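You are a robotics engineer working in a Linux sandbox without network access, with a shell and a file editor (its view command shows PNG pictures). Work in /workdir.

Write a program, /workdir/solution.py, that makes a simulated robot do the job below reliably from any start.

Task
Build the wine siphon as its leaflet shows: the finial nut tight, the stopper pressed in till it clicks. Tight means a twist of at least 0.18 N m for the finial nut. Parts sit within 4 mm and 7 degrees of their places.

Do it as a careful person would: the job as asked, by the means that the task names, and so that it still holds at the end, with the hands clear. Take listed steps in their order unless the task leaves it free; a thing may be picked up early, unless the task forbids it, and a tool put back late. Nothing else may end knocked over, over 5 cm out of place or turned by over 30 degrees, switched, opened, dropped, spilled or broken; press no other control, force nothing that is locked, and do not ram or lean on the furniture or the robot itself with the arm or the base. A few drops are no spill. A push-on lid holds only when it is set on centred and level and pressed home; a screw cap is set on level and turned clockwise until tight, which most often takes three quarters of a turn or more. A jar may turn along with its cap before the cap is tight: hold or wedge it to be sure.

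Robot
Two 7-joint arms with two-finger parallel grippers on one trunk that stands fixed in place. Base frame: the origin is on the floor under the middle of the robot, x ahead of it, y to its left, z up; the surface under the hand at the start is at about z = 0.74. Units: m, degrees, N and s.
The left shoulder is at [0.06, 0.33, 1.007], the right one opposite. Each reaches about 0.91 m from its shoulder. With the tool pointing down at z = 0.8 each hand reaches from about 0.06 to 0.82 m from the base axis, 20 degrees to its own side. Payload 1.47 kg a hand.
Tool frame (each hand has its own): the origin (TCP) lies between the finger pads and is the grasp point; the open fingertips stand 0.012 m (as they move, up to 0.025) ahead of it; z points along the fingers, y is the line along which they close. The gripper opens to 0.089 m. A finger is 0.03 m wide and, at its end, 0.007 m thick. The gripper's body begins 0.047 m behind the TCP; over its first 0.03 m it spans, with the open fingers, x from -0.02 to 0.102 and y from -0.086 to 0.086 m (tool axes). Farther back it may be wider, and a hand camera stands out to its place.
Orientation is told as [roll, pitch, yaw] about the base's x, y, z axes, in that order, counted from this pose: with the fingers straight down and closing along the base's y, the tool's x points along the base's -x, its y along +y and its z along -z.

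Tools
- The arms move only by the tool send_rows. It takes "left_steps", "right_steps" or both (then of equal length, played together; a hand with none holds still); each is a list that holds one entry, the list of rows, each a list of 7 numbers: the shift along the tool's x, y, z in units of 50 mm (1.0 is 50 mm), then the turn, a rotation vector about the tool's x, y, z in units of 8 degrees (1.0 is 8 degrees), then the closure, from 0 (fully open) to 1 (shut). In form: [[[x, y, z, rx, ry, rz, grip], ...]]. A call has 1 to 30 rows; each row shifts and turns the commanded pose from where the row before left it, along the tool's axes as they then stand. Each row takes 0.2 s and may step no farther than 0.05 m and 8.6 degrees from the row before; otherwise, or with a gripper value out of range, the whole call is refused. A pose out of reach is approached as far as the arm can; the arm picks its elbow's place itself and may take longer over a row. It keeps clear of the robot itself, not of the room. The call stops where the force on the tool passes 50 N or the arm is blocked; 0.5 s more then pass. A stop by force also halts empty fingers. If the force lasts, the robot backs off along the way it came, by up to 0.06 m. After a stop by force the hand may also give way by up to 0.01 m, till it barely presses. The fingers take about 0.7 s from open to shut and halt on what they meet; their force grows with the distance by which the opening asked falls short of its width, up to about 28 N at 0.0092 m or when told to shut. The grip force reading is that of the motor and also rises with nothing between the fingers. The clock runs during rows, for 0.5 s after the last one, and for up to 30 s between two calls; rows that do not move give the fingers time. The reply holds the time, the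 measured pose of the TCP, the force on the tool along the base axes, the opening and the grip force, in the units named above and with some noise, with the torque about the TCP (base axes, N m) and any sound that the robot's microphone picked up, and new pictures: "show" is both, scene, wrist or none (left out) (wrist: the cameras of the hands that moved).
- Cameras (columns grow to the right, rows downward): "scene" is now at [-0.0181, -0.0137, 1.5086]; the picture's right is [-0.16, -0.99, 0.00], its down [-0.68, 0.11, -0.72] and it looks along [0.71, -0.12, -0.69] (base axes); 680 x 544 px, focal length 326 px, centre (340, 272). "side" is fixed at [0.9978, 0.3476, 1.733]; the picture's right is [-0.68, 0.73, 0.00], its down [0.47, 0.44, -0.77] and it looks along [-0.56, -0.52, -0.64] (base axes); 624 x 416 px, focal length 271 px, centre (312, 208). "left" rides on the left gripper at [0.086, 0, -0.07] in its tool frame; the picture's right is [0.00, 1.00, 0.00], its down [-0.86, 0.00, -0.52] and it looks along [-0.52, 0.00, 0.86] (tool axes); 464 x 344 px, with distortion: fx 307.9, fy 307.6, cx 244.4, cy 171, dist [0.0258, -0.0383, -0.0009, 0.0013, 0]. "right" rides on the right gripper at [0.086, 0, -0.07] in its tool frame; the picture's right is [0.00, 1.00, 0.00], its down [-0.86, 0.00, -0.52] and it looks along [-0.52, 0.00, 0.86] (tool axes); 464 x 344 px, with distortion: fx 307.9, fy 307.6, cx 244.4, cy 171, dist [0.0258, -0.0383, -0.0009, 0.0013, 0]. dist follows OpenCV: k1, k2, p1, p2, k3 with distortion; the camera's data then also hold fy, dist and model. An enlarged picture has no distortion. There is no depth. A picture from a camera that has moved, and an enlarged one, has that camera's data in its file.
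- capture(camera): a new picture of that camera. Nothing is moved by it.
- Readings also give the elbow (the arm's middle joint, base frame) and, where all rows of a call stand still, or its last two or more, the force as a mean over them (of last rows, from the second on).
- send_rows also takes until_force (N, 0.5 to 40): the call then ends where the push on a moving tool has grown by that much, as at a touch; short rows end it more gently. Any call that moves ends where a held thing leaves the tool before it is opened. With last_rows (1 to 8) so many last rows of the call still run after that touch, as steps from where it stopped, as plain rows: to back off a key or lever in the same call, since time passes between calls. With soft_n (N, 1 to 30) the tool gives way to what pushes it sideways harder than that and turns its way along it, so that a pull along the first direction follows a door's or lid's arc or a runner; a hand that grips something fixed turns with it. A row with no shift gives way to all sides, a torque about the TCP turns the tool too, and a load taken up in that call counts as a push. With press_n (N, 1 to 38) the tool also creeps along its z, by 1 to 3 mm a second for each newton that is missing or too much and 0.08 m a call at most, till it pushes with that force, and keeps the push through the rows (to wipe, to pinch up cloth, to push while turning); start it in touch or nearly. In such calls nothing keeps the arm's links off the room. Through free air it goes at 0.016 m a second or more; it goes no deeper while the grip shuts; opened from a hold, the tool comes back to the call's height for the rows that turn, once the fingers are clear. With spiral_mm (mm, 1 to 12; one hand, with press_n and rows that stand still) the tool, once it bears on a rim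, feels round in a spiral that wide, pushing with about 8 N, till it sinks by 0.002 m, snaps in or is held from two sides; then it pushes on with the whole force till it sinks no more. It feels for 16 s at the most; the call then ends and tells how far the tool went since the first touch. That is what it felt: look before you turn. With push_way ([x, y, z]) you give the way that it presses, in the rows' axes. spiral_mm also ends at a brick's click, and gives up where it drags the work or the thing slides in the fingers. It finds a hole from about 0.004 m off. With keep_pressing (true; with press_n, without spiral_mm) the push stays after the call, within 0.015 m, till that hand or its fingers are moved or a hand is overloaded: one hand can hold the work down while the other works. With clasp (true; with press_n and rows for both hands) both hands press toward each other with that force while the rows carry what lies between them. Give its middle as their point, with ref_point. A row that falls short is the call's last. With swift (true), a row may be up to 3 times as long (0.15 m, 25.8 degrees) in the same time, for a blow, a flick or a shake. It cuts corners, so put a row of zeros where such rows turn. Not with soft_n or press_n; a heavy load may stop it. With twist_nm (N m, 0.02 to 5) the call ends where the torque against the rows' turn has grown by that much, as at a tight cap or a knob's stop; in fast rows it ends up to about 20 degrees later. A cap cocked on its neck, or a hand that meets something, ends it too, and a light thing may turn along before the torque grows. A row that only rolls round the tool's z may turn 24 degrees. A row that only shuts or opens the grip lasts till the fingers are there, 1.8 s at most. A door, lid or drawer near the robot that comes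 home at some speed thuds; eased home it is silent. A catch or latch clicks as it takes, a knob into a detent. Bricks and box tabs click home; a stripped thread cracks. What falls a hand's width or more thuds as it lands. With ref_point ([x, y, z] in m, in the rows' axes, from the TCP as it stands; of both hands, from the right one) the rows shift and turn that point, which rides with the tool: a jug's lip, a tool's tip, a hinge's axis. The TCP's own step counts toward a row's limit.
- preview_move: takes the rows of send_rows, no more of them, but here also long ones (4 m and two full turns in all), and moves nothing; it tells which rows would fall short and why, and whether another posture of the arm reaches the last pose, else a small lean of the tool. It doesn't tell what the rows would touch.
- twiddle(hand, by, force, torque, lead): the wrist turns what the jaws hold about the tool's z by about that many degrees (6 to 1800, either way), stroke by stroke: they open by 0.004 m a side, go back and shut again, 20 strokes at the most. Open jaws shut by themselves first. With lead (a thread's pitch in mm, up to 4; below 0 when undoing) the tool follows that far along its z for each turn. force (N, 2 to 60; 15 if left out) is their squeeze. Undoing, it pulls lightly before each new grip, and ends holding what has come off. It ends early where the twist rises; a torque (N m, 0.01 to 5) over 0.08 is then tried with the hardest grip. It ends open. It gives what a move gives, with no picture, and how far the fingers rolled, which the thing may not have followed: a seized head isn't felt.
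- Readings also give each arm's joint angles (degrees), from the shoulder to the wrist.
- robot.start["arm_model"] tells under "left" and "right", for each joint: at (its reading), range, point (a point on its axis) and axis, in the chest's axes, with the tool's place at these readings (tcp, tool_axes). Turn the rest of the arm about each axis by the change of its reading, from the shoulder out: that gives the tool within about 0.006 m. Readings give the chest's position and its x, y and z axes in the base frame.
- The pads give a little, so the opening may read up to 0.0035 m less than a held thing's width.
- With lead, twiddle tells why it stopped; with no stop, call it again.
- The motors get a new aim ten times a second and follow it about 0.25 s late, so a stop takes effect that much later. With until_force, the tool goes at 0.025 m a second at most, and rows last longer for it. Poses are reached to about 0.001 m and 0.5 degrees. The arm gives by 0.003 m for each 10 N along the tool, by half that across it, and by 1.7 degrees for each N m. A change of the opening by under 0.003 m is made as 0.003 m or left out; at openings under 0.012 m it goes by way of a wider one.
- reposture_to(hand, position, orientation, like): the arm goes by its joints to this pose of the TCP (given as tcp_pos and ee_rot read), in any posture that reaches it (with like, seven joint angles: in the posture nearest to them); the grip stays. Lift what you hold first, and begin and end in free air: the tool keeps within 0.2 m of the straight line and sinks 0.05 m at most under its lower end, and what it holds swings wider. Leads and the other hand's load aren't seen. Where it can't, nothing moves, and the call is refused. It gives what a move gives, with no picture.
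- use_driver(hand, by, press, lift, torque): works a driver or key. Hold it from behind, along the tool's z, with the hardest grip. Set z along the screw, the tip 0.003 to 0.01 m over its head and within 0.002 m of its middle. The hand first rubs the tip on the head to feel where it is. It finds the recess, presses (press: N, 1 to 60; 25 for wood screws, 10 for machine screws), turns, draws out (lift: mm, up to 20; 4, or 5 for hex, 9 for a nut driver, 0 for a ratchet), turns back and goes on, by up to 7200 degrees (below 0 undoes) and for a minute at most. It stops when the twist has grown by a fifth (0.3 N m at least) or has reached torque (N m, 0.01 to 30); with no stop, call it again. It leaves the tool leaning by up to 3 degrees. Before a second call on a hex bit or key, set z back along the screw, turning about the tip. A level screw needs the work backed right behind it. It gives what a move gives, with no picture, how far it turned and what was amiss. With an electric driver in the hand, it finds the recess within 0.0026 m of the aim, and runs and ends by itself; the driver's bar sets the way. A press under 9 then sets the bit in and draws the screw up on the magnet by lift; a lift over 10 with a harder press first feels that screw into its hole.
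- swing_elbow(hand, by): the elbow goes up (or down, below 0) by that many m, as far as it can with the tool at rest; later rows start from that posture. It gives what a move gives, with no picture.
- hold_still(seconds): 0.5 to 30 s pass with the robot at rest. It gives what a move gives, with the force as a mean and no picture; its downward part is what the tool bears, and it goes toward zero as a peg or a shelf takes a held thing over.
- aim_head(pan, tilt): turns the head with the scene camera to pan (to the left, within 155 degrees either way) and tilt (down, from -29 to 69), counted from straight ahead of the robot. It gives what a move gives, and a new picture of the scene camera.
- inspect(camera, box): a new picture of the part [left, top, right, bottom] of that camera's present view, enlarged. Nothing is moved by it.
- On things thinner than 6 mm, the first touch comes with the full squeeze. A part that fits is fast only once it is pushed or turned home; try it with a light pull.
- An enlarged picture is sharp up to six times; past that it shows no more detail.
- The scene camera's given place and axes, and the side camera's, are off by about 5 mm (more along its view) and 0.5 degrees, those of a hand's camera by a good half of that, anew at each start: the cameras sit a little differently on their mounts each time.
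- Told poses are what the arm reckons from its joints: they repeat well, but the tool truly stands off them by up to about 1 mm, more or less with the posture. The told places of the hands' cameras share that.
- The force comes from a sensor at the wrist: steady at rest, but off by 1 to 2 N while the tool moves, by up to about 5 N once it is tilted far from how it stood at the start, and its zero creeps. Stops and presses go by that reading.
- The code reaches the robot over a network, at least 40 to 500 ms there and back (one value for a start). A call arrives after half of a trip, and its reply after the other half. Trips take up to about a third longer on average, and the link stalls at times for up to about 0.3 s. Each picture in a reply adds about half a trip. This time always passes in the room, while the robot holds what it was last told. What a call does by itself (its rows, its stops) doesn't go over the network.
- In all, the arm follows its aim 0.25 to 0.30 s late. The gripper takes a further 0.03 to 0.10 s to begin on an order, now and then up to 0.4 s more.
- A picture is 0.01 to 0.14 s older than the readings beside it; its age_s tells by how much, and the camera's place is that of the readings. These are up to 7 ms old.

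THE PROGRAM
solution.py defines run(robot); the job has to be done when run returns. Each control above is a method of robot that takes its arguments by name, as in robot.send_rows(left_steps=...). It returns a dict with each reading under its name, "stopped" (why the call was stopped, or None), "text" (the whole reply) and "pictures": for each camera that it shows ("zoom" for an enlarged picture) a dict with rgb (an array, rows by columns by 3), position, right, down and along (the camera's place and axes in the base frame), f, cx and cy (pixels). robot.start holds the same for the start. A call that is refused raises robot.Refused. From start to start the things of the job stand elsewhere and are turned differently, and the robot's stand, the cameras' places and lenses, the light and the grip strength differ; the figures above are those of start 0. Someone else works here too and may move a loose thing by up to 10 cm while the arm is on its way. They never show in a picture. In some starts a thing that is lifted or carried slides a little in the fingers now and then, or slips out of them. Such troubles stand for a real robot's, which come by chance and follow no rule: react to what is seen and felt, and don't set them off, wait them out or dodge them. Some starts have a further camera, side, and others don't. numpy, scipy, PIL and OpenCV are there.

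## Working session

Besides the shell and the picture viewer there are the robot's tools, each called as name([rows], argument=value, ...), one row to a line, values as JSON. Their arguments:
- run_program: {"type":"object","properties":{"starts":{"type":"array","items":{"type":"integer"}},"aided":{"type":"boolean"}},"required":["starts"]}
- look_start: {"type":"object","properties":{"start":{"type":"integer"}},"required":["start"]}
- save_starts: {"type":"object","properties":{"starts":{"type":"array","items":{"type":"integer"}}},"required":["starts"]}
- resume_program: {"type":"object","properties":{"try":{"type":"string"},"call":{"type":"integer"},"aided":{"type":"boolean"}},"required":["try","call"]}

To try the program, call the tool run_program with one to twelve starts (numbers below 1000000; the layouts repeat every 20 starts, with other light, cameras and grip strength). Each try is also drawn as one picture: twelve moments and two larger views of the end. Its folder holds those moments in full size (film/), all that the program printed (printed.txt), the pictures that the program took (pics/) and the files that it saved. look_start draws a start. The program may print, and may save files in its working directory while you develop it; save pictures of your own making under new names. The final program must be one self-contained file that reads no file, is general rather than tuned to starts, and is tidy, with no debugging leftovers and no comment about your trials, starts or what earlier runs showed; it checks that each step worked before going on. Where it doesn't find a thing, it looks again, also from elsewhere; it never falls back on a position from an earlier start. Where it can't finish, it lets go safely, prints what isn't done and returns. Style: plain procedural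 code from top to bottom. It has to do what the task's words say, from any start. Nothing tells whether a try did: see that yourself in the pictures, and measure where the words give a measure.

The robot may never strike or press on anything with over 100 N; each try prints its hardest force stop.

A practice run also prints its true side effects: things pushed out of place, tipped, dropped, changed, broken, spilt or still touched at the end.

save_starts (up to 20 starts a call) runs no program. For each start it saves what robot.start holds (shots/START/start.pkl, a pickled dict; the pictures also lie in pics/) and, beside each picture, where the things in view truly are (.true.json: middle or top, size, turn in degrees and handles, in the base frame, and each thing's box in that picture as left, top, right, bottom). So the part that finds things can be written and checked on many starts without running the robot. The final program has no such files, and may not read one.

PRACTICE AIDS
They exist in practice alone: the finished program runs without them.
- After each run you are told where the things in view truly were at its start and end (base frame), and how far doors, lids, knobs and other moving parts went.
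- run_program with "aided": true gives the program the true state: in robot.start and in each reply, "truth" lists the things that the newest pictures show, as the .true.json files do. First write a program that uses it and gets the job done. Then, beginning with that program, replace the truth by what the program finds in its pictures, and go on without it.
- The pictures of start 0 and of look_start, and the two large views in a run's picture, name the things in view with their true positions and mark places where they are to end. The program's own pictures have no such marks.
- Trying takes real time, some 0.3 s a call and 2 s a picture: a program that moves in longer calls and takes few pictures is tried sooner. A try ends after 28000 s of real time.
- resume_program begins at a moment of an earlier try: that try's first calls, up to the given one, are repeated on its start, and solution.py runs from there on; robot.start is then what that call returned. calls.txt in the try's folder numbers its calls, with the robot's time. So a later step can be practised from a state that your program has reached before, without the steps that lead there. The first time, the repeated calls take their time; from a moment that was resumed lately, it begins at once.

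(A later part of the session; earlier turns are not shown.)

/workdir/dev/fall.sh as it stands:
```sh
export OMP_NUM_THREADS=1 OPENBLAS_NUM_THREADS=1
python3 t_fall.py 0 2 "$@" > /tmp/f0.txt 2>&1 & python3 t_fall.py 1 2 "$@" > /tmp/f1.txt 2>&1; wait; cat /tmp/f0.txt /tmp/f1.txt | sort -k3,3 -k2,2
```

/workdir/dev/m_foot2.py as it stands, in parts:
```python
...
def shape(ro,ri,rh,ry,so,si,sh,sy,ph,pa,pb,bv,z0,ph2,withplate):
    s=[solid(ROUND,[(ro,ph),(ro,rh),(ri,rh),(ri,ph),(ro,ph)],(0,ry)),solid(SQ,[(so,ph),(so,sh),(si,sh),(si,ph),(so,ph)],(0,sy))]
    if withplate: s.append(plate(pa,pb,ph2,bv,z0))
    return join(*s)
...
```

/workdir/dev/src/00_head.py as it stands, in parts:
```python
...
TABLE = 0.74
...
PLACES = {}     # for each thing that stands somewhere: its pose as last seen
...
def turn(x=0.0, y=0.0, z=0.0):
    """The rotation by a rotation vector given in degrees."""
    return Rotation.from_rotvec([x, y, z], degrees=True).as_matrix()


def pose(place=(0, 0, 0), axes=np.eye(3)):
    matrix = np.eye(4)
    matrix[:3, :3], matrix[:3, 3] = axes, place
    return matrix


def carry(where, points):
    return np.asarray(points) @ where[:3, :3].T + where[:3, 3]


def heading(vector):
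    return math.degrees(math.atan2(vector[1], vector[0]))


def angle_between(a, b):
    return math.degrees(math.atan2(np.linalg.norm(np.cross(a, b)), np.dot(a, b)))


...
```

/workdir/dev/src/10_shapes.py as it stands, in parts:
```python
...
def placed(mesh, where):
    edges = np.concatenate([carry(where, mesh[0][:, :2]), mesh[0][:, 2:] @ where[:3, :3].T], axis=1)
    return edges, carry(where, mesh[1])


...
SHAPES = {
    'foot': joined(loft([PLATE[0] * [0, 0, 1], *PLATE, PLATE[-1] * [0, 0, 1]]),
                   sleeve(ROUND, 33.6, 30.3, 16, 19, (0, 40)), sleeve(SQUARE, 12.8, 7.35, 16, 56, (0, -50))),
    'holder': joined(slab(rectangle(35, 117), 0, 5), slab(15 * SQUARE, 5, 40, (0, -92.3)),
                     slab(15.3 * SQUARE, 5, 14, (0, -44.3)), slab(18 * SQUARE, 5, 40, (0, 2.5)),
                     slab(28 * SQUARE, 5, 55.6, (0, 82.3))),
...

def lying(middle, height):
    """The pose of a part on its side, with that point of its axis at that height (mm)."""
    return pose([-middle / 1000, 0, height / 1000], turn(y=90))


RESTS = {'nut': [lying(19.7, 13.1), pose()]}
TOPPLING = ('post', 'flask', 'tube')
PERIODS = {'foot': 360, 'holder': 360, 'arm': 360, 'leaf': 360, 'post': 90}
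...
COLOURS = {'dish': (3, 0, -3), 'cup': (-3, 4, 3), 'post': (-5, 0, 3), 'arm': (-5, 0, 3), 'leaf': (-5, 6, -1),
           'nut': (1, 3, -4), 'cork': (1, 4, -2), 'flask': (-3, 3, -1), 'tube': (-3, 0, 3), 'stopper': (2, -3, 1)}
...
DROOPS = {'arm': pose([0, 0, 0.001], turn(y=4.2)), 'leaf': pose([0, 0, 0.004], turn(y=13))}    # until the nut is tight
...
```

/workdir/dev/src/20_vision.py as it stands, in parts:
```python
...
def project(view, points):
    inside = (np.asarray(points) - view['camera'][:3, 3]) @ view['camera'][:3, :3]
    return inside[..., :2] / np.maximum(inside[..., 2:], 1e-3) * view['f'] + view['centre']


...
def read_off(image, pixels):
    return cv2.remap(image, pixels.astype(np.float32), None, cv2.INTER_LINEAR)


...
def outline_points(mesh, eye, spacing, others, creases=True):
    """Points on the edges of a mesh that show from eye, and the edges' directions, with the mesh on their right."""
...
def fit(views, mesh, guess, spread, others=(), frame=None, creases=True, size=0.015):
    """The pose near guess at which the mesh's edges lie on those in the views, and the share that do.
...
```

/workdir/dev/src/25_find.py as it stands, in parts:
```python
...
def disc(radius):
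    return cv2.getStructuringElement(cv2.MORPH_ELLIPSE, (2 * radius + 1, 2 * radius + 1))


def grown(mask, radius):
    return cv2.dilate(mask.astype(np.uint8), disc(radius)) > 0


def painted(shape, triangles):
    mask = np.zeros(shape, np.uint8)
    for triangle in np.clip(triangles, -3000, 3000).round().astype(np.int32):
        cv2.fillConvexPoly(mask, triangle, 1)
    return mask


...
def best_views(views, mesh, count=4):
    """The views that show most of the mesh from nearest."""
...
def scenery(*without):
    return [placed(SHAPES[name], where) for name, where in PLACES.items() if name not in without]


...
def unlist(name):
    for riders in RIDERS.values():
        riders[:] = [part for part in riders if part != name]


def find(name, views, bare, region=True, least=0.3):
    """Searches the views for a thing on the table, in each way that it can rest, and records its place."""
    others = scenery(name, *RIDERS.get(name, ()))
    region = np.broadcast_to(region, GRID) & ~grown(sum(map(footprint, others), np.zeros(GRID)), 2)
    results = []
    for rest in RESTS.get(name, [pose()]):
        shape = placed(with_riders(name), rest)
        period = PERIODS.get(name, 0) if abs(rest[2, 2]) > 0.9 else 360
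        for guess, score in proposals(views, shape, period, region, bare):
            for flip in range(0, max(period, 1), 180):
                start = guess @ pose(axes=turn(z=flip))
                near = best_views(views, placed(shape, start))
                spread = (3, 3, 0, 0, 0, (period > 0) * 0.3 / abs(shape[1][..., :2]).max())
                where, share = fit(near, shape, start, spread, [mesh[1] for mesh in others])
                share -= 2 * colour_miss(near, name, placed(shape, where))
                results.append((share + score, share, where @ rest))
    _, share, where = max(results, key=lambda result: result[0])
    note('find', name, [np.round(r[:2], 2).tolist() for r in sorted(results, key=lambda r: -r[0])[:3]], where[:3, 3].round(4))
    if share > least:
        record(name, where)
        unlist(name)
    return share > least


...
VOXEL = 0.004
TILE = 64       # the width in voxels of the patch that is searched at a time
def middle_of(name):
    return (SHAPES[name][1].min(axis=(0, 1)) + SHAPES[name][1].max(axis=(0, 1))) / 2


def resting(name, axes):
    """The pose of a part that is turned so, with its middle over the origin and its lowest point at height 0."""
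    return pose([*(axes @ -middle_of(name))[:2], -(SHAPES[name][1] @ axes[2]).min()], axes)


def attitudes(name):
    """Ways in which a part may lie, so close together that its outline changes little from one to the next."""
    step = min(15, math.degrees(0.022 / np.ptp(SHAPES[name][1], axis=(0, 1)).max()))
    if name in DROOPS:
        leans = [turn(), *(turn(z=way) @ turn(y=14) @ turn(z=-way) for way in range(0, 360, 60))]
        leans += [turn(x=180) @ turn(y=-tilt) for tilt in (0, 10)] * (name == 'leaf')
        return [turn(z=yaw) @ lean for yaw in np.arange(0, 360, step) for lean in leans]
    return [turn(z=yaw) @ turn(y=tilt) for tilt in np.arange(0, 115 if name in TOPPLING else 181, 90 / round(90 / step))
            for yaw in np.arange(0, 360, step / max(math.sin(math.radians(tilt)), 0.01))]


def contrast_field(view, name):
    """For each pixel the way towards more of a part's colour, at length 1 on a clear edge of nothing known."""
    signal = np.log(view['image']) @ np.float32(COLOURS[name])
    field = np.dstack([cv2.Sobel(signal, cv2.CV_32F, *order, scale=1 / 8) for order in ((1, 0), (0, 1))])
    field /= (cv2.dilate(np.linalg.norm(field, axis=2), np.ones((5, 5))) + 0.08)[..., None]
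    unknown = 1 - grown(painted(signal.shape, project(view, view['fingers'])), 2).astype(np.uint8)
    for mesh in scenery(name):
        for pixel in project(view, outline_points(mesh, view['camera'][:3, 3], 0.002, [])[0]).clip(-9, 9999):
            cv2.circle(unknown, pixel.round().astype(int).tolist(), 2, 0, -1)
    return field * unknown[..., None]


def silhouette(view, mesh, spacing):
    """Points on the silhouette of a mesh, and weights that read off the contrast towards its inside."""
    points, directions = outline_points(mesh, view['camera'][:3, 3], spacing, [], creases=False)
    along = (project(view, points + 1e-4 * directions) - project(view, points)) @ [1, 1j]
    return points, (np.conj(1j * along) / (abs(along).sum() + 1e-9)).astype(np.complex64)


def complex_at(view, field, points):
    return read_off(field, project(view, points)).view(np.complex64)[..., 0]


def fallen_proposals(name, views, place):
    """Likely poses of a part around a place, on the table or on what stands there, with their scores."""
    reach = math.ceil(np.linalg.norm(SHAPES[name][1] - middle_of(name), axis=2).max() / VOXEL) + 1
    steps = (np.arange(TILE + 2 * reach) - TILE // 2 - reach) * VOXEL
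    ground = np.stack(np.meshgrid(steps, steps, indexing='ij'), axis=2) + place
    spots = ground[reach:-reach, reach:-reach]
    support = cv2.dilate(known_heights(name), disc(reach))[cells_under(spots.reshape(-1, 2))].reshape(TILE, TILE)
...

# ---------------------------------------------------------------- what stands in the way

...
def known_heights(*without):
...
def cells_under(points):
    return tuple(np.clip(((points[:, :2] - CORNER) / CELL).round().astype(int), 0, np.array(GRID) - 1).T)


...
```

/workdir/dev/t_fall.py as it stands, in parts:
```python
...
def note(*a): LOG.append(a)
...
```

```bash
cd /workdir/dev; time bash fall.sh post flask tube
```

```text
ok  100 flask true tilt 0 0 off [4. 7.] err [-0.1  1.1 -0.6] 16 s [0.64, 0.28, 0.32] [0.64, 0.28, 0.39]
ok  101 flask true tilt 0 1 off [-0.  2.] err [-0.5  1.   0.9] 14 s [0.58, 0.24, 0.34] [0.57, 0.23, 0.29]
ok  102 flask true tilt 0 0 off [-0.  2.] err [ 0.4 -0.8 -0.6] 19 s [0.59, 0.24, 0.31] [0.59, 0.24, 0.36]
ok  103 flask true tilt 0 0 off [-0.  2.] err [0.7 0.1 0.9] 19 s [0.69, 0.31, 1.0] [0.69, 0.32, 0.33]
ok  104 flask true tilt 66 65 off [-56. -34.] err [-0.7 -2.6  0.1] 17 s [0.53, 0.26, 0.42] [0.53, 0.25, 0.39]
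ok  106 flask true tilt 0 1 off [6. 8.] err [-1.   0.9  0.3] 19 s [0.69, 0.38, 1.0] [0.68, 0.38, 0.36]
ok  107 flask true tilt 0 1 off [1. 1.] err [ 0.2 -0.2 -0.5] 13 s [0.62, 0.25, 0.29] [0.62, 0.25, 0.3]
ok  108 flask true tilt 0 0 off [6. 2.] err [ 0.7  0.4 -1.8] 21 s [0.66, 0.26, 0.32] [0.66, 0.26, 1.0]
ok  109 flask true tilt 0 0 off [4. 7.] err [-0.4 -0.   0.8] 19 s [0.66, 0.31, 0.32] [0.66, 0.31, 0.32]
ok  110 flask true tilt 63 63 off [35. 12.] err [-0.4  2.3  0.8] 15 s [0.55, 0.17, 0.38] [0.48, 0.15, 0.38]
ok  112 flask true tilt 62 62 off [-90.  -8.] err [-1.7 -0.5  0.9] 20 s [0.57, 0.19, 0.4] [0.52, 0.2, 0.44]
BAD 105 flask true tilt 2 116 off [10. 13.] err [ 4.3 -1.7 -4.4] 11 s [0.4, 0.2, 0.36] [0.42, 0.16, 0.38]
ok  101 post true tilt 103 102 off [  3. -67.] err [-0.4  2.3  1.9] 13 s [0.61, 0.21, 0.3] [0.5, 0.18, 0.27]
ok  102 post true tilt 90 89 off [ 2. 50.] err [-0.  -1.2  1.4] 10 s [0.67, 0.19, 0.34] [0.59, 0.09, 0.35]
ok  104 post true tilt 0 0 off [-4. -1.] err [ 0.8  0.2 -1.3] 6 s [0.76, 0.3, 0.43] [0.75, 0.3, 0.34]
ok  108 post true tilt 0 0 off [2. 4.] err [ 0.7 -0.6 -0.8] 8 s [0.8, 0.35, 0.53] [0.8, 0.35, 0.61]
ok  109 post true tilt 0 0 off [2. 3.] err [-0.8  0.3  0.6] 8 s [0.78, 0.36, 0.34] [0.72, 0.34, 0.3]
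BAD 100 post true tilt 57 80 off [ 5. 56.] err [ 29.6  -6.7 -52.1] 7 s [0.65, 0.22, 0.34] [0.59, 0.27, 0.44]
BAD 103 post true tilt 90 111 off [-140.    9.] err [ 7.  -2.6  5.5] 11 s [0.68, 0.35, 0.39] [0.57, 0.28, 0.37]
BAD 105 post true tilt 29 31 off [ 7. 12.] err [ 8.9  3.1 -1.1] 6 s [0.72, 0.42, 0.42] [0.73, 0.41, 0.42]
BAD 106 post true tilt 103 104 off [ -9. -59.] err [20.4 38.6 -9.2] 5 s [0.69, 0.38, 0.59] [0.69, 0.33, 0.58]
BAD 107 post true tilt 90 103 off [ 41. -71.] err [-2.7 -5.6 14.1] 13 s [0.54, 0.37, 0.47] [0.55, 0.3, 0.45]
BAD 110 post true tilt 90 86 off [ 24. -73.] err [-56.3 -34.4 -11.5] 12 s [0.38, 0.07, 0.28] [0.38, 0.07, 0.29]
BAD 112 post true tilt 90 97 off [ -4. -24.] err [-52.1  27.5 -50.4] 8 s [0.49, 0.22, 0.44] [0.44, 0.24, 0.43]
ok  100 tube true tilt 86 86 off [-67.  -7.] err [-1.   0.4  0.8] 5 s [0.52, 0.32, 0.49] [0.52, 0.31, 0.5]
ok  101 tube true tilt 32 32 off [0. 9.] err [-0.9  0.3  0.4] 7 s [0.64, 0.21, 0.31] [0.4, 0.19, 0.32]
ok  103 tube true tilt 0 0 off [2. 7.] err [0.6 1.2 0.9] 7 s [0.74, 0.13, 1.0] [0.73, 0.13, 0.27]
ok  104 tube true tilt 29 30 off [ 5. 13.] err [ 0.5 -0.2 -1.4] 6 s [0.69, 0.2, 0.32] [0.42, 0.22, 0.4]
ok  105 tube true tilt 0 2 off [8. 8.] err [0.6 0.1 2. ] 2 s [0.73, 0.02, 1.0] [0.48, 0.08, 0.42]
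ok  107 tube true tilt 73 73 off [-11. -59.] err [ 0.6 -0.9  0.6] 7 s [0.64, 0.32, 0.46] [0.39, 0.34, 0.47]
ok  109 tube true tilt 0 1 off [-0.  8.] err [ 0.1 -0.3  0.2] 9 s [0.74, 0.12, 1.0] [0.74, 0.1, 0.28]
ok  112 tube true tilt 69 68 off [ 1. 27.] err [-0.4  0.3 -0.3] 5 s [0.66, 0.43, 0.49] [0.65, 0.43, 0.39]
BAD 102 tube true tilt 0 14 off [ 0. -3.] err [5.1 7.8 1.8] 6 s [0.79, 0.25, 0.31] [0.72, 0.22, 0.32]
BAD 106 tube true tilt 0 9 off [6. 7.] err [1.1 6.8 0.3] 6 s [0.74, 0.18, 0.25] [0.8, 0.09, 0.25]
BAD 108 tube true tilt 0 1 off [1. 6.] err [ 1.1  1.2 -4.9] 4 s [0.63, -0.02, 1.0] [0.51, -0.03, 0.24]
BAD 110 tube true tilt 86 93 off [134. -31.] err [-2.9  1.2  2.4] 4 s [0.41, 0.19, 0.22] [0.38, 0.18, 0.29]
real	3m41.506s
user	6m18.929s
sys	0m1.859s
```

```bash
cd /workdir/dev; time bash fall.sh dish 102arm 105arm 100arm 101arm 109cork 108cork 100cork 102leaf 103leaf 112leaf 100leaf 101leaf
```

```text
ok  100 arm true tilt 0 1 off [8. 2.] err [ 0.3 -0.4  0.7] 9 s [0.79, 0.54, 0.52] [0.79, 0.54, 0.57]
ok  101 arm true tilt 0 0 off [-2. -5.] err [-0.4  0.7  0.2] 7 s [0.79, 0.54, 0.5] [0.79, 0.54, 0.41]
ok  105 arm true tilt 0 0 off [-9.  1.] err [0.2 0.5 0.3] 7 s [0.74, 0.5, 0.45] [0.74, 0.5, 0.45]
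BAD 102 arm true tilt 106 21 off [ 1. -4.] err [  5.7  -1.8 -19.5] 10 s [0.27, 0.11, 0.19] [0.27, 0.1, 0.19]
ok  100 cork true tilt 0 0 off [23.  4.] err [ 1.3 -0.3  0.2] 4 s [0.85, 0.5, 0.53] [0.84, 0.5, 0.56]
ok  108 cork true tilt 0 0 off [ 8. -5.] err [ 0.4 -0.   0.1] 5 s [0.85, 0.47, 0.5] [0.85, 0.47, 0.51]
ok  109 cork true tilt 4 4 off [1. 1.] err [-0.2  0.6 -2.3] 5 s [0.81, 0.32, 0.44] [0.81, 0.32, 0.48]
ok  110 dish true tilt 0 1 off [-4. -1.] err [-0.3 -0.1  0.6] 7 s [0.66, 0.06, 1.0] [0.38, 0.16, 0.26]
BAD 100 dish true tilt 0 175 off [1. 2.] err [-0.7  0.6  2.5] 7 s [0.83, 0.34, 0.45] [0.83, 0.34, 0.37]
BAD 101 dish true tilt 0 175 off [-9.  4.] err [-2.1  0.8  2.7] 5 s [0.68, 0.22, 0.28] [0.7, 0.11, 0.26]
BAD 102 dish true tilt 0 178 off [-1. -1.] err [ 0.8 -0.4  1.2] 5 s [0.79, 0.14, 0.27] [0.62, 0.2, 0.29]
BAD 104 dish true tilt 0 175 off [2. 5.] err [-0.8 -0.2  2.6] 8 s [0.77, 0.48, 0.44] [0.77, 0.46, 0.54]
BAD 105 dish true tilt 3 174 off [-21.  32.] err [-0.9  0.2  0.8] 6 s [0.77, 0.24, 0.4] [0.57, 0.34, 0.37]
BAD 106 dish true tilt 5 154 off [-3.  3.] err [ 3.8 -0.1 -9.2] 5 s [0.84, 0.34, 0.44] [0.79, 0.34, 0.45]
BAD 107 dish true tilt 4 175 off [-3.  4.] err [-1.7 -0.4 -4.7] 4 s [0.73, 0.36, 0.42] [0.74, 0.33, 0.45]
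BAD 108 dish true tilt 20 160 off [3. 8.] err [ 1.3  0.8 -0.4] 7 s [0.83, 0.51, 0.76] [0.83, 0.51, 0.74]
BAD 109 dish true tilt 0 163 off [0. 2.] err [0.4 0.2 8.3] 7 s [0.76, 0.32, 0.24] [0.76, 0.3, 0.25]
ok  100 leaf true tilt 0 1 off [-6. -3.] err [-0.6 -0.5  0.7] 5 s [0.7, 0.53, 0.49] [0.7, 0.53, 0.58]
ok  101 leaf true tilt 0 2 off [-2.  0.] err [-0.8  1.6  1.2] 6 s [0.6, 0.37, 0.42] [0.6, 0.37, 0.46]
ok  102 leaf true tilt 0 1 off [-1.  7.] err [ 0.5 -0.3 -0. ] 5 s [0.72, 0.38, 0.42] [0.72, 0.38, 0.35]
ok  112 leaf true tilt 0 2 off [18. -2.] err [ 1.4 -1.   1.2] 5 s [0.69, 0.5, 0.54] [0.7, 0.5, 0.56]
BAD 103 leaf true tilt 81 6 off [-30.  -1.] err [148.9   0.2 -17.9] 6 s [0.23, 0.07, 0.15] [0.2, 0.09, 0.16]
real	1m13.152s
user	2m16.281s
sys	0m1.381s
```

```bash
cd /workdir/runs; grep -h -c "left the tool" 0*/log.txt | sort | uniq -c; grep "TROUBLE.*left the\|REAL" 0*/log.txt | cut -c1-75; grep -c SLID 01[6-9]*/log.txt | grep -v ":0"
```

```text
     42 0
      4 2
      4 3
      1 6
      1 9
017_start41/log.txt: 217.2 L25 TROUBLE arm the right hand was stopped: stop
018_start54/log.txt: 587.9 L47 TROUBLE cork the right hand was stopped: sto
019_start63/log.txt: 354.0 L38 TROUBLE leaf the right hand was stopped: sto
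019_start63/log.txt: 489.6 L56 TROUBLE nut the right hand was stopped: stop
019_start63/log.txt: 528.2 L60 TROUBLE nut the right hand was stopped: stop
019_start73/log.txt: 708.6 L57 TROUBLE flask the left hand was stopped: sto
019_start74/log.txt: 305.1 L34 TROUBLE leaf the left hand was stopped: stop
019_start78/log.txt: 265.9 L29 TROUBLE arm the right hand was stopped: stop
019_start78/log.txt: 677.8 L59 TROUBLE tube the left hand was stopped: stop
019_start79/log.txt: 130.6 L13 TROUBLE nut the right hand was stopped: stop
020_start105/log.txt: 152.5 L15 REAL the right hand was stopped: stopped in
020_start106/log.txt: 351.8 L45 REAL the right hand was stopped: stopped in
020_start109/log.txt: 160.5 L20 REAL the left hand was stopped: stopped in 
017_start40/log.txt:4
017_start43/log.txt:1
017_start46/log.txt:10
017_start48/log.txt:1
017_start50/log.txt:1
017_start51/log.txt:1
018_start54/log.txt:1
018_start57/log.txt:1
018_start65/log.txt:1
018_start69/log.txt:1
018_start70/log.txt:1
019_start61/log.txt:1
019_start62/log.txt:1
019_start73/log.txt:1
019_start78/log.txt:1
```

```bash
cd /tmp/fall; python3 -c "
import cv2,numpy as np
fs='100_post 106_post 107_post 110_post 112_post'.split()
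cv2.imwrite('/tmp/a.png',np.vstack([cv2.imread(f+'.png') for f in fs]))"
```

```text
(no output)
```

View /tmp/a.png

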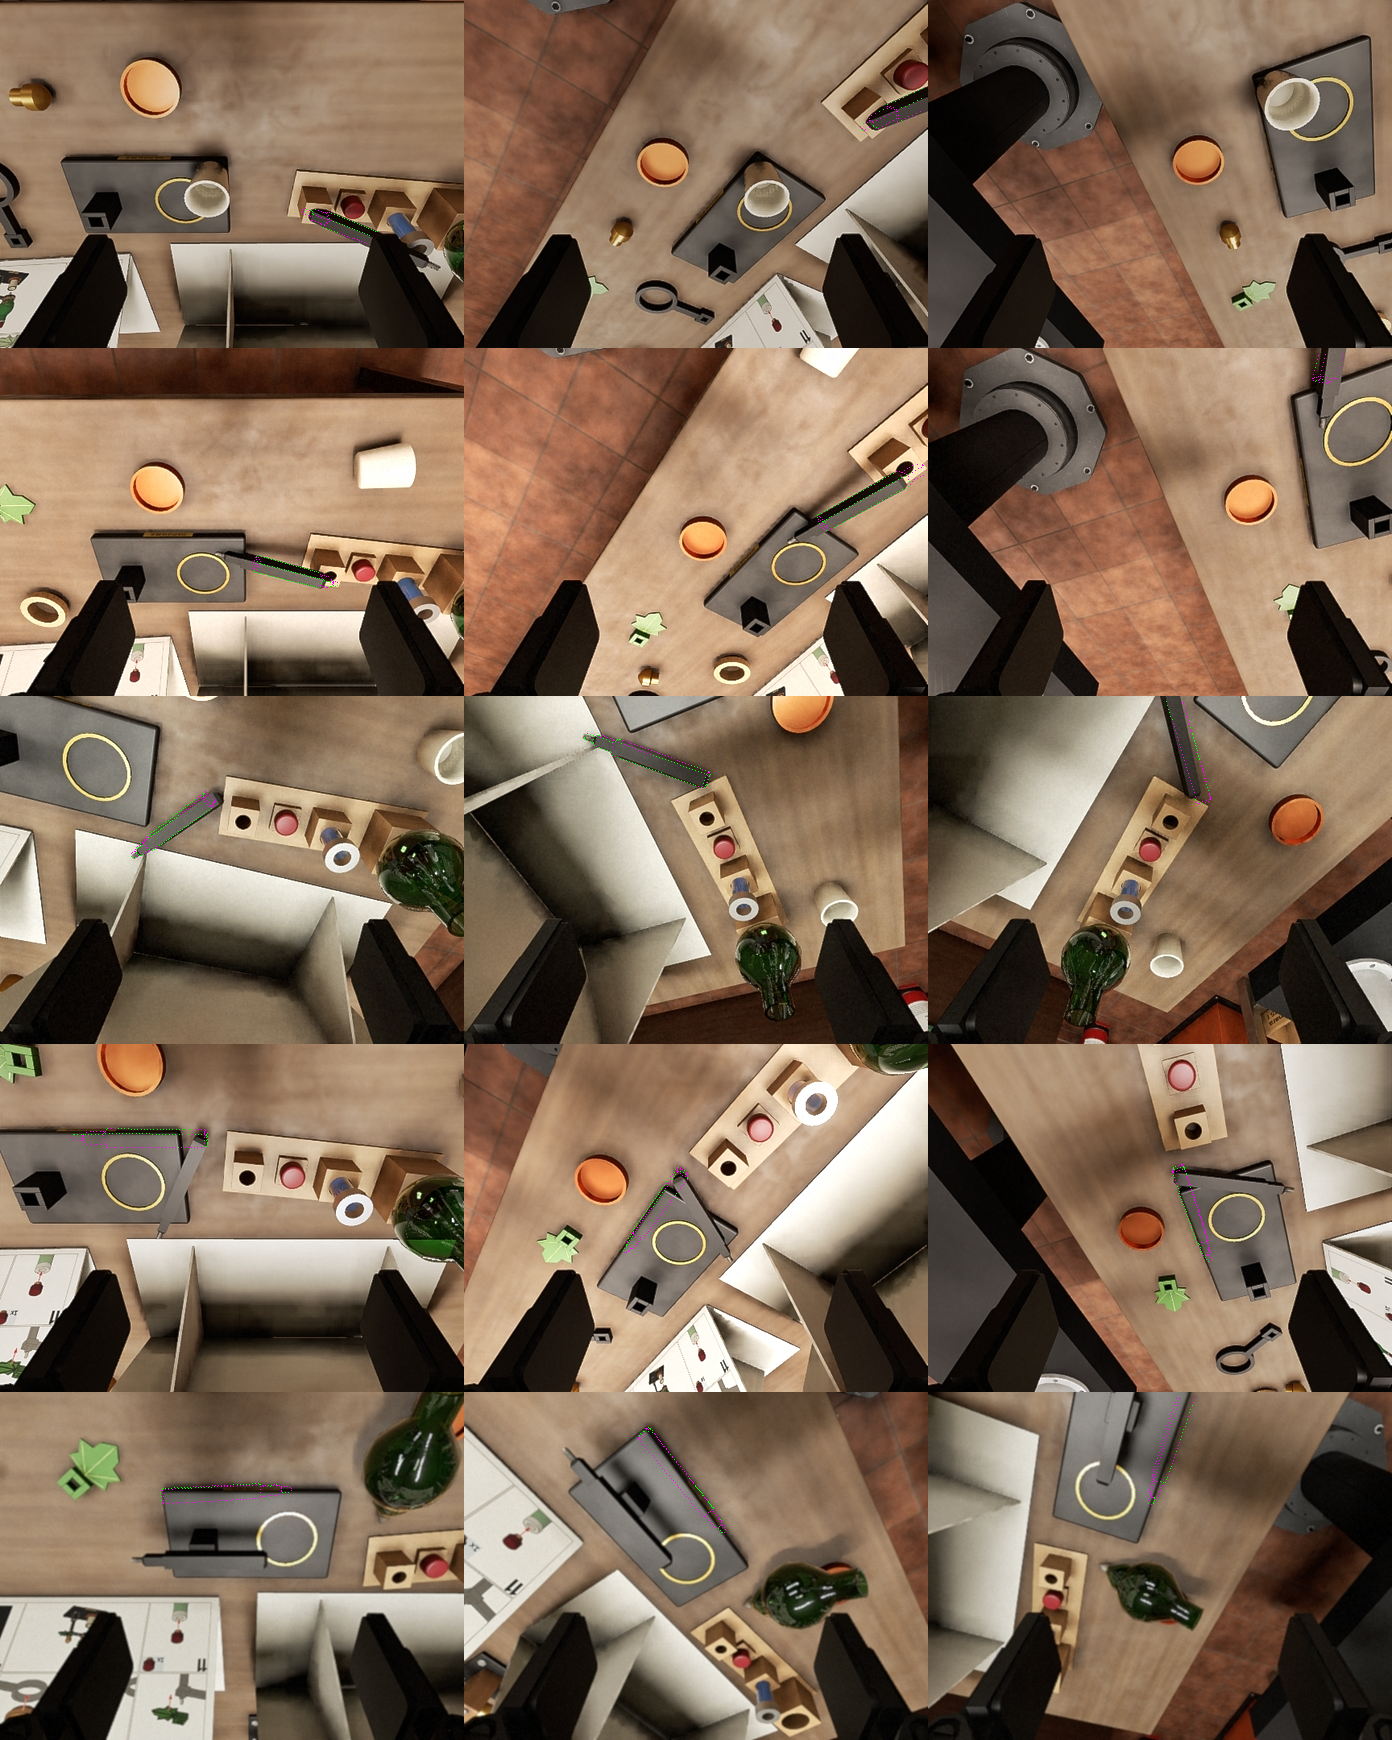

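```bash
cd /workdir/dev; python3 - <<'E'
s=open('src/25_find.py').read()
a=s.index('def attitudes(name):'); b=s.index('# ---------------------------------------------------------------- what stands in the way')
new='''def attitudes(name):
    """Ways in which a part may lie, so close together that its outline changes little from one to the next."""
    step = min(15, math.degrees(0.022 / np.ptp(SHAPES[name][1], axis=(0, 1)).max()))
    if name in DROOPS:
        leans = [turn(), *(turn(z=way) @ turn(y=14) @ turn(z=-way) for way in range(0, 360, 60))]
        return [turn(z=yaw) @ lean for yaw in np.arange(0, 360, step) for lean in leans]
    tilts = np.arange(0, max(RESTS.get(name, [15])) + 31, 90 / round(90 / step))
    return [turn(z=yaw) @ turn(y=tilt) for tilt in tilts[tilts <= 180]
            for yaw in np.arange(0, 360, step / max(math.sin(math.radians(tilt)), 0.01))]


def novel(view, name):
    """The view without the edges of known things, and with the way towards more of a part's colour on each edge."""
    signal = np.log(view['image']) @ np.float32(COLOURS[name])
    contrast = np.dstack([cv2.Sobel(signal, cv2.CV_32F, *order, scale=1 / 8) for order in ((1, 0), (0, 1))])
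    contrast /= (cv2.dilate(np.linalg.norm(contrast, axis=2), np.ones((5, 5))) + 0.08)[..., None]
    unknown = 1 - grown(painted(signal.shape, project(view, view['fingers'])), 2).astype(np.uint8)
    for mesh in scenery(name):
        for pixel in project(view, outline_points(mesh, view['camera'][:3, 3], 0.002, [])[0]).clip(-9, 9999):
            cv2.circle(unknown, pixel.round().astype(int).tolist(), 2, 0, -1)
    return dict(view, field=view['field'] * unknown[..., None], contrast=contrast * unknown[..., None])


def silhouette(view, mesh, spacing, others=()):
    """Points on the silhouette of a mesh, and weights that read off the contrast and the edge field there."""
    points, directions = outline_points(mesh, view['camera'][:3, 3], spacing, others, creases=False)
    inward = (project(view, points + 1e-4 * directions) - project(view, points)) @ [1j, -1]
    weights = np.column_stack([inward, 0.5 * inward ** 2 / (abs(inward) + 1e-9)]).conj() / (abs(inward).sum() + 1e-9)
    return points, weights.astype(np.complex64)


def evidence(view, blur):
    return cv2.GaussianBlur(np.dstack([view['contrast'], view['field']]), (0, 0), blur) * max(blur, 1)


def fallen_proposals(name, views, place):
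    """Likely poses of a part around a place, on the table or on what stands there, with their scores."""
    reach = math.ceil(np.linalg.norm(SHAPES[name][1] - middle_of(name), axis=2).max() / VOXEL) + 1
    steps = (np.arange(TILE + 2 * reach) - TILE // 2 - reach) * VOXEL
    ground = np.stack(np.meshgrid(steps, steps, indexing='ij'), axis=2) + place
    spots = ground[reach:-reach, reach:-reach]
    support = cv2.dilate(known_heights(name), disc(reach))[cells_under(spots.reshape(-1, 2))].reshape(TILE, TILE)
    levels = np.arange(0, support.max() + 0.005, 2 * VOXEL)
    prior = -0.03 * (levels > 0)[:, None, None] - (levels[:, None, None] > support + 0.005)
    volumes = []
    for view in views:
        fields = evidence(view, 2.5) / len(views)
        volume = np.stack([read_off(fields, project(view, np.dstack([ground, np.full(ground.shape[:2], height)])))
                           for height in TABLE + VOXEL * np.arange(2 * len(levels) + 2 * reach)])
        volume = np.moveaxis(volume.view(np.complex64), 3, 0).copy()
        volumes.append(sliding_window_view(volume, (2, 2 * len(levels), TILE, TILE))[0, ..., ::2, :, :])
    found = []
    for axes in attitudes(name):
        where, score = pose([*place, TABLE]) @ resting(name, axes), prior
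        mesh = placed(SHAPES[name], where)
        for view, volume in zip(views, volumes):
            points, weights = silhouette(view, mesh, reach * VOXEL / 6)
            x, y, z = (np.round((points - [*place, TABLE]) / VOXEL).astype(int) + [reach, reach, 0]).T
            score = score + np.tensordot(weights, volume[z, x, y], 2).real
        level, *cell = np.unravel_index(score.argmax(), score.shape)
        found.append((score.max(), pose([*(spots[tuple(cell)] - place), levels[level]]) @ where))
    return sorted(found, key=lambda proposal: -proposal[0])


def rested(name, where):
    """The pose nearest to a measured one in which a part rests on the table, if there is one near it."""
    axis = where[:3, 2]
    tilt = min([0, *RESTS.get(name, ())], key=lambda rest: abs(rest - angle_between(axis, [0, 0, 1])))
    lean = Rotation.align_vectors([(turn(z=heading(axis)) @ turn(y=tilt))[:, 2]], [axis])[0]
    calm = pose([*carry(where, middle_of(name))[:2], TABLE]) @ resting(name, lean.as_matrix() @ where[:3, :3])
    shifts = carry(calm, SHAPES[name][1]) - carry(where, SHAPES[name][1])
    return calm if abs(shifts).max() < 0.007 else where


def find_fallen(name, views, places, least, guesses=()):
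    """Searches the views for a part near the places, however it lies, and records where it is."""
    views, heights = [novel(view, name) for view in views], known_heights(name)
    others, proposed, results = [mesh[1] for mesh in scenery(name)], [], []
    for place in places:
        near = best_views(views, placed(SHAPES[name], pose([*place, TABLE])), 3)
        proposed += fallen_proposals(name, near, place)[:14] if near else []
    for k, where in enumerate([*guesses, *(where for _, where in sorted(proposed, key=lambda p: -p[0])[:24])]):
        near = best_views(views, placed(SHAPES[name], where))
        for spread in ((1.5, 1.5, 0.5, 1, 1, 3),) if k < len(guesses) else ((3, 3, 4, 6, 6, 6), (1, 1, 2, 3, 3, 3)):
            where, merit = fit(near, SHAPES[name], where, spread, others, pose(carry(where, middle_of(name))), size=0.007)
        where = rested(name, where)
        mesh = placed(SHAPES[name], where)
        share = merit
        for view in near:
            points, weights = silhouette(view, mesh, 0.002, others)
            if len(points):
                merit += (read_off(evidence(view, 0.5), project(view, points)[None]).view(np.complex64) * weights).real.sum() / len(near)
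        buried = np.mean(mesh[0][:, 0, 2] < TABLE + heights[cells_under(mesh[0][:, 0])] - 0.004)
        results.append((merit + (0.2 if k < len(guesses) else -0.5 * buried), where, share, merit - share, buried, k))
    merit, where = max(results, key=lambda result: result[0], default=(0, None))[:2]
    note('fallen', name, [(np.round(r[2:], 2).tolist(), carry(r[1], middle_of(name)).round(3).tolist(), round(angle_between(r[1][:3, 2], [0, 0, 1]))) for r in sorted(results, key=lambda r: -r[0])[:2]])
    if merit > least:
        PLACES[name] = where
        unlist(name)
    return merit > least


'''
s=s[:a]+new+s[b:]
s=s.replace('''    for rest in RESTS.get(name, [pose()]):
''','''    for rest in [pose(), *[resting(name, turn(y=90))] * (name == 'nut')]:
''')
open('src/25_find.py','w').write(s)
s=open('src/10_shapes.py').read()
a=s.index('\n\ndef lying('); b=s.index('TOPPLING =')
s=s[:a]+"RESTS = {'cup': [85.2], 'post': [90], 'nut': [90, 70.5], 'flask': [63], 'tube': [86], 'stopper': [90, 180]}     # tilts\n"+s[b:]
open('src/10_shapes.py','w').write(s)
E
sed -n '/^IN_HOLDER/,/^PERIODS/p' src/10_shapes.py; time bash fall.sh post stopper cup dish 102tube 106tube 108tube 110tube
```

```text
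IN_HOLDER = {'post': pose([0, -0.0923, 0.005]), 'stopper': pose([0, -0.0443, 0.005]),
             'tube': pose([0, 0.0025, 0.005]), 'flask': pose([0, 0.0823, 0.0057])}
RESTS = {'cup': [85.2], 'post': [90], 'nut': [90, 70.5], 'flask': [63], 'tube': [86], 'stopper': [90, 180]}     # tilts
TOPPLING = ('post', 'flask', 'tube')
PERIODS = {'foot': 360, 'holder': 360, 'arm': 360, 'leaf': 360, 'post': 90}
ok  100 cup true tilt 0 0 off [ 5. -3.] err [ 0.2  0.1 -1.9] 21 s [0.58, 0.66, 0.03, 6.0] [0.57, 0.65, 0.03, 12.0]
ok  101 cup true tilt 0 0 off [ 1. -3.] err [-0.9  1.  -0.2] 21 s [0.58, 0.59, 0.0, 0.0] [0.54, 0.61, 0.0, 1.0]
ok  102 cup true tilt 85 85 off [-17. -63.] err [ 0.5 -1.6 -0. ] 23 s [0.71, 0.96, 0.0, 5.0] [0.7, 0.96, 0.0, 1.0]
ok  103 cup true tilt 0 0 off [2. 1.] err [ 1.3  0.  -0.2] 9 s [0.64, 0.59, 0.0, 0.0] [0.59, 0.68, 0.0, 4.0]
ok  104 cup true tilt 85 85 off [ 41. -15.] err [ 2.3  0.1 -0.1] 19 s [0.73, 0.73, 0.0, 3.0] [0.73, 0.73, 0.0, 1.0]
ok  105 cup true tilt 85 85 off [16. 42.] err [ 1.2  1.9 -0. ] 8 s [0.64, 0.89, 0.0, 7.0] [0.63, 0.89, 0.0, 5.0]
ok  106 cup true tilt 85 85 off [-8. 59.] err [ 0.9  0.7 -0. ] 16 s [0.73, 0.97, 0.0, 14.0] [0.73, 0.95, 0.0, 4.0]
ok  107 cup true tilt 85 85 off [-18. -40.] err [-0.6 -1.9 -0. ] 20 s [0.78, 0.92, 0.0, 8.0] [0.78, 0.92, 0.0, 7.0]
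ok  109 cup true tilt 85 85 off [63. 41.] err [-0.6  0.3 -0. ] 11 s [0.62, 0.78, 0.01, 12.0] [0.66, 0.73, 0.01, 4.0]
ok  110 cup true tilt 85 85 off [ 1. 61.] err [-0.8  1.7 -0. ] 12 s [0.65, 0.92, 0.0, 3.0] [0.65, 0.91, 0.0, 13.0]
ok  100 dish true tilt 0 0 off [1. 2.] err [-0.2  0.   0. ] 7 s [0.69, 0.27, 0.0, 0.0] [0.63, 0.47, 0.1, 10.0]
ok  101 dish true tilt 0 0 off [-9.  4.] err [ 1.  -1.2  0. ] 8 s [0.49, 0.24, 0.0, 0.0] [0.61, 0.33, 0.04, 5.0]
ok  102 dish true tilt 0 0 off [-1. -1.] err [ 0.6 -0.6  0. ] 7 s [0.71, 0.22, 0.0, 0.0] [0.72, 0.22, 0.0, 4.0]
ok  104 dish true tilt 0 0 off [2. 5.] err [-0.1 -1.   0. ] 9 s [0.68, 0.36, 0.0, 0.0] [0.64, 0.52, 0.17, 14.0]
ok  109 dish true tilt 0 0 off [0. 2.] err [ 0.3 -0.1  0. ] 7 s [0.67, 0.27, 0.0, 0.0] [0.67, 0.27, 0.0, 9.0]
ok  110 dish true tilt 0 0 off [-4. -1.] err [-0.5 -0.6  0. ] 6 s [0.65, 0.15, 0.0, 0.0] [0.59, 0.36, 0.12, 2.0]
BAD 105 dish true tilt 3 12 off [-21.  32.] err [-1.7  1.7 -3.2] 7 s [0.57, 0.44, 0.08, 3.0] [0.59, 0.37, 0.0, 6.0]
BAD 106 dish true tilt 5 15 off [-3.  3.] err [ 0.1 -0.8 -1.6] 6 s [0.55, 0.46, 0.08, 8.0] [0.59, 0.5, 0.24, 11.0]
BAD 107 dish true tilt 4 10 off [-3.  4.] err [-2.3 -0.6 -5.5] 5 s [0.41, 0.43, 0.06, 6.0] [0.41, 0.43, 0.08, 3.0]
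BAD 108 dish true tilt 20 20 off [3. 8.] err [ 1.4  0.9 -3.5] 7 s [0.59, 0.47, 0.0, 1.0] [0.59, 0.48, 0.0, 11.0]
ok  101 post true tilt 103 103 off [  3. -67.] err [-0.7  2.4  2.1] 37 s [0.47, 0.37, 0.0, 2.0] [0.48, 0.36, 0.0, 6.0]
ok  102 post true tilt 90 90 off [ 2. 50.] err [ 0.1 -1.4  0.5] 21 s [0.67, 0.38, 0.0, 7.0] [0.67, 0.38, 0.0, 13.0]
ok  109 post true tilt 0 0 off [2. 3.] err [-0.8  0.3  0.7] 9 s [0.68, 0.55, 0.0, 2.0] [0.68, 0.55, 0.0, 6.0]
ok  110 post true tilt 90 89 off [ 24. -73.] err [0.4 0.3 0.3] 22 s [0.55, 0.29, 0.0, 14.0] [0.33, 0.26, 0.22, 9.0]
BAD 100 post true tilt 57 63 off [ 5. 56.] err [ 12.1 -21.  -36.1] 23 s [0.41, 0.36, 0.0, 8.0] [0.41, 0.34, 0.0, 5.0]
BAD 103 post true tilt 90 101 off [-140.    9.] err [ 8.  -4.5 -5.5] 35 s [0.48, 0.5, 0.01, 7.0] [0.54, 0.53, 0.22, 3.0]
BAD 104 post true tilt 0 0 off [-4. -1.] err [ 0.8  0.2 -6.8] 16 s [0.57, 0.45, 0.07, 13.0] [0.57, 0.45, 0.07, 1.0]
BAD 105 post true tilt 29 30 off [ 7. 12.] err [ 5.5  2.1 -4.8] 14 s [0.63, 0.64, 0.01, 4.0] [0.61, 0.66, 0.04, 5.0]
BAD 106 post true tilt 103 105 off [ -9. -59.] err [15.2 27.5 -7.4] 12 s [0.67, 0.75, 0.01, 7.0] [0.63, 0.48, 0.03, 12.0]
BAD 107 post true tilt 90 103 off [ 41. -71.] err [-2.8 -5.7 14.8] 28 s [0.52, 0.53, 0.0, 4.0] [0.55, 0.47, 0.0, 7.0]
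BAD 108 post true tilt 0 0 off [2. 4.] err [ 0.5 -0.6 -5.5] 13 s [0.76, 0.62, 0.07, 0.0] [0.77, 0.64, 0.07, 1.0]
BAD 112 post true tilt 90 74 off [ -4. -24.] err [-10.8  18.5 -41.4] 10 s [0.3, 0.43, 0.07, 4.0] [0.28, 0.44, 0.07, 1.0]
BAD 102 stopper true tilt 180 124 off [ 62. 152.] err [ -41.7 -148.2    2. ] 13 s [0.23, 0.16, 0.0, 10.0] [0.28, 0.17, 0.13, 6.0]
BAD 104 stopper true tilt 92 0 off [-183.  296.] err [ 194.4 -123.9   -0.5] 20 s [0.16, 0.02, 0.53, 0.0] [0.22, 0.2, 0.51, 1.0]
BAD 107 stopper true tilt 119 55 off [41.  9.] err [ 6.3 -0.  -6.3] 21 s [0.64, 0.62, 0.0, 5.0] [0.64, 0.62, 0.0, 1.0]
BAD 109 stopper true tilt 180 176 off [-141.   83.] err [146.    5.5  17.9] 13 s [0.83, 0.63, 0.71, 14.0] [0.39, 0.25, 0.02, 11.0]
BAD 102 tube true tilt 0 19 off [ 0. -3.] err [11.3  5.9  2.5] 16 s [0.65, 0.48, 0.0, 14.0] [0.64, 0.48, 0.0, 7.0]
BAD 106 tube true tilt 0 0 off [6. 7.] err [ 0.6  0.1 -5. ] 20 s [0.65, 0.09, 0.33, 0.0] [0.48, 0.41, 0.0, 1.0]
BAD 108 tube true tilt 0 0 off [1. 6.] err [-0.   0.9 -5. ] 8 s [0.56, 0.03, 0.33, 0.0] [0.51, 0.2, 0.0, 9.0]
BAD 110 tube true tilt 86 94 off [134. -31.] err [-32.9  70.9   2. ] 6 s [0.36, 0.33, 0.0, 10.0] [0.39, 0.29, 0.0, 4.0]
real	5m14.167s
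user	7m49.832s
sys	1m49.533s
```

```bash
cd /workdir/runs; for f in 01[6-9]*/log.txt; do awk -v f=${f%/*} '/ depth right/{s=1} s&&/ find /{print f, $1,$2,$4,$5,$6}' $f; done | awk '{k=$1" "$4; c[k]++; if(!(k in t)) t[k]=$2" "$3" "$5" "$6} END{for(k in c) print k,c[k],t[k]}' | sort; cd /workdir/dev; grep -n "RESTS\|lying(" src/*.py
```

```text
017_start40 dish 1 81.5 L10 [[1.12, 0.86],
017_start40 foot 100 653.7 L57 [[0.37, 0.21],
017_start41 arm 1 226.0 L26 [[1.09, 0.76],
017_start45 cup 1 132.1 L15 [[0.95, 0.75],
017_start45 leaf 36 329.5 L36 [[0.24, 0.03],
017_start46 cork 9 1451.6 L158 [[1.4, 0.81],
017_start46 nut 7 423.2 L51 [[1.25, 0.77],
017_start47 leaf 1 402.1 L42 [[1.07, 0.69],
017_start49 nut 9 336.4 L34 [[1.05, 0.63],
017_start50 arm 9 241.8 L24 [[1.05, 0.74],
018_start53 dish 1 154.2 L18 [[0.76, 0.65],
018_start54 cork 1 598.5 L48 [[1.48, 0.93],
018_start57 nut 4 83.1 L10 [[0.38, 0.13],
018_start66 nut 1 309.2 L39 [[0.99, 0.78],
019_start62 dish 1 123.2 L14 [[1.02, 0.86],
019_start63 leaf 4 363.4 L39 [[0.22, 0.04],
019_start63 nut 7 497.4 L57 [[0.88, 0.53],
019_start73 holder 16 720.6 L58 [[0.39, 0.18],
019_start73 leaf 1 391.7 L39 [[1.0, 0.72],
019_start74 leaf 1 322.9 L35 [[1.05, 0.73],
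019_start78 arm 1 272.7 L30 [[1.09, 0.8],
019_start79 nut 4 88.1 L10 [[0.51, 0.25],
src/10_shapes.py:79:RESTS = {'cup': [85.2], 'post': [90], 'nut': [90, 70.5], 'flask': [63], 'tube': [86], 'stopper': [90, 180]}     # tilts
src/25_find.py:218:    tilts = np.arange(0, max(RESTS.get(name, [15])) + 31, 90 / round(90 / step))
src/25_find.py:279:    tilt = min([0, *RESTS.get(name, ())], key=lambda rest: abs(rest - angle_between(axis, [0, 0, 1])))
src/50_steps.py:384:    for rest in [pose()] * (name not in TOPPLING) + ([] if upright(PLACES[name]) else RESTS[name][:1]):
```

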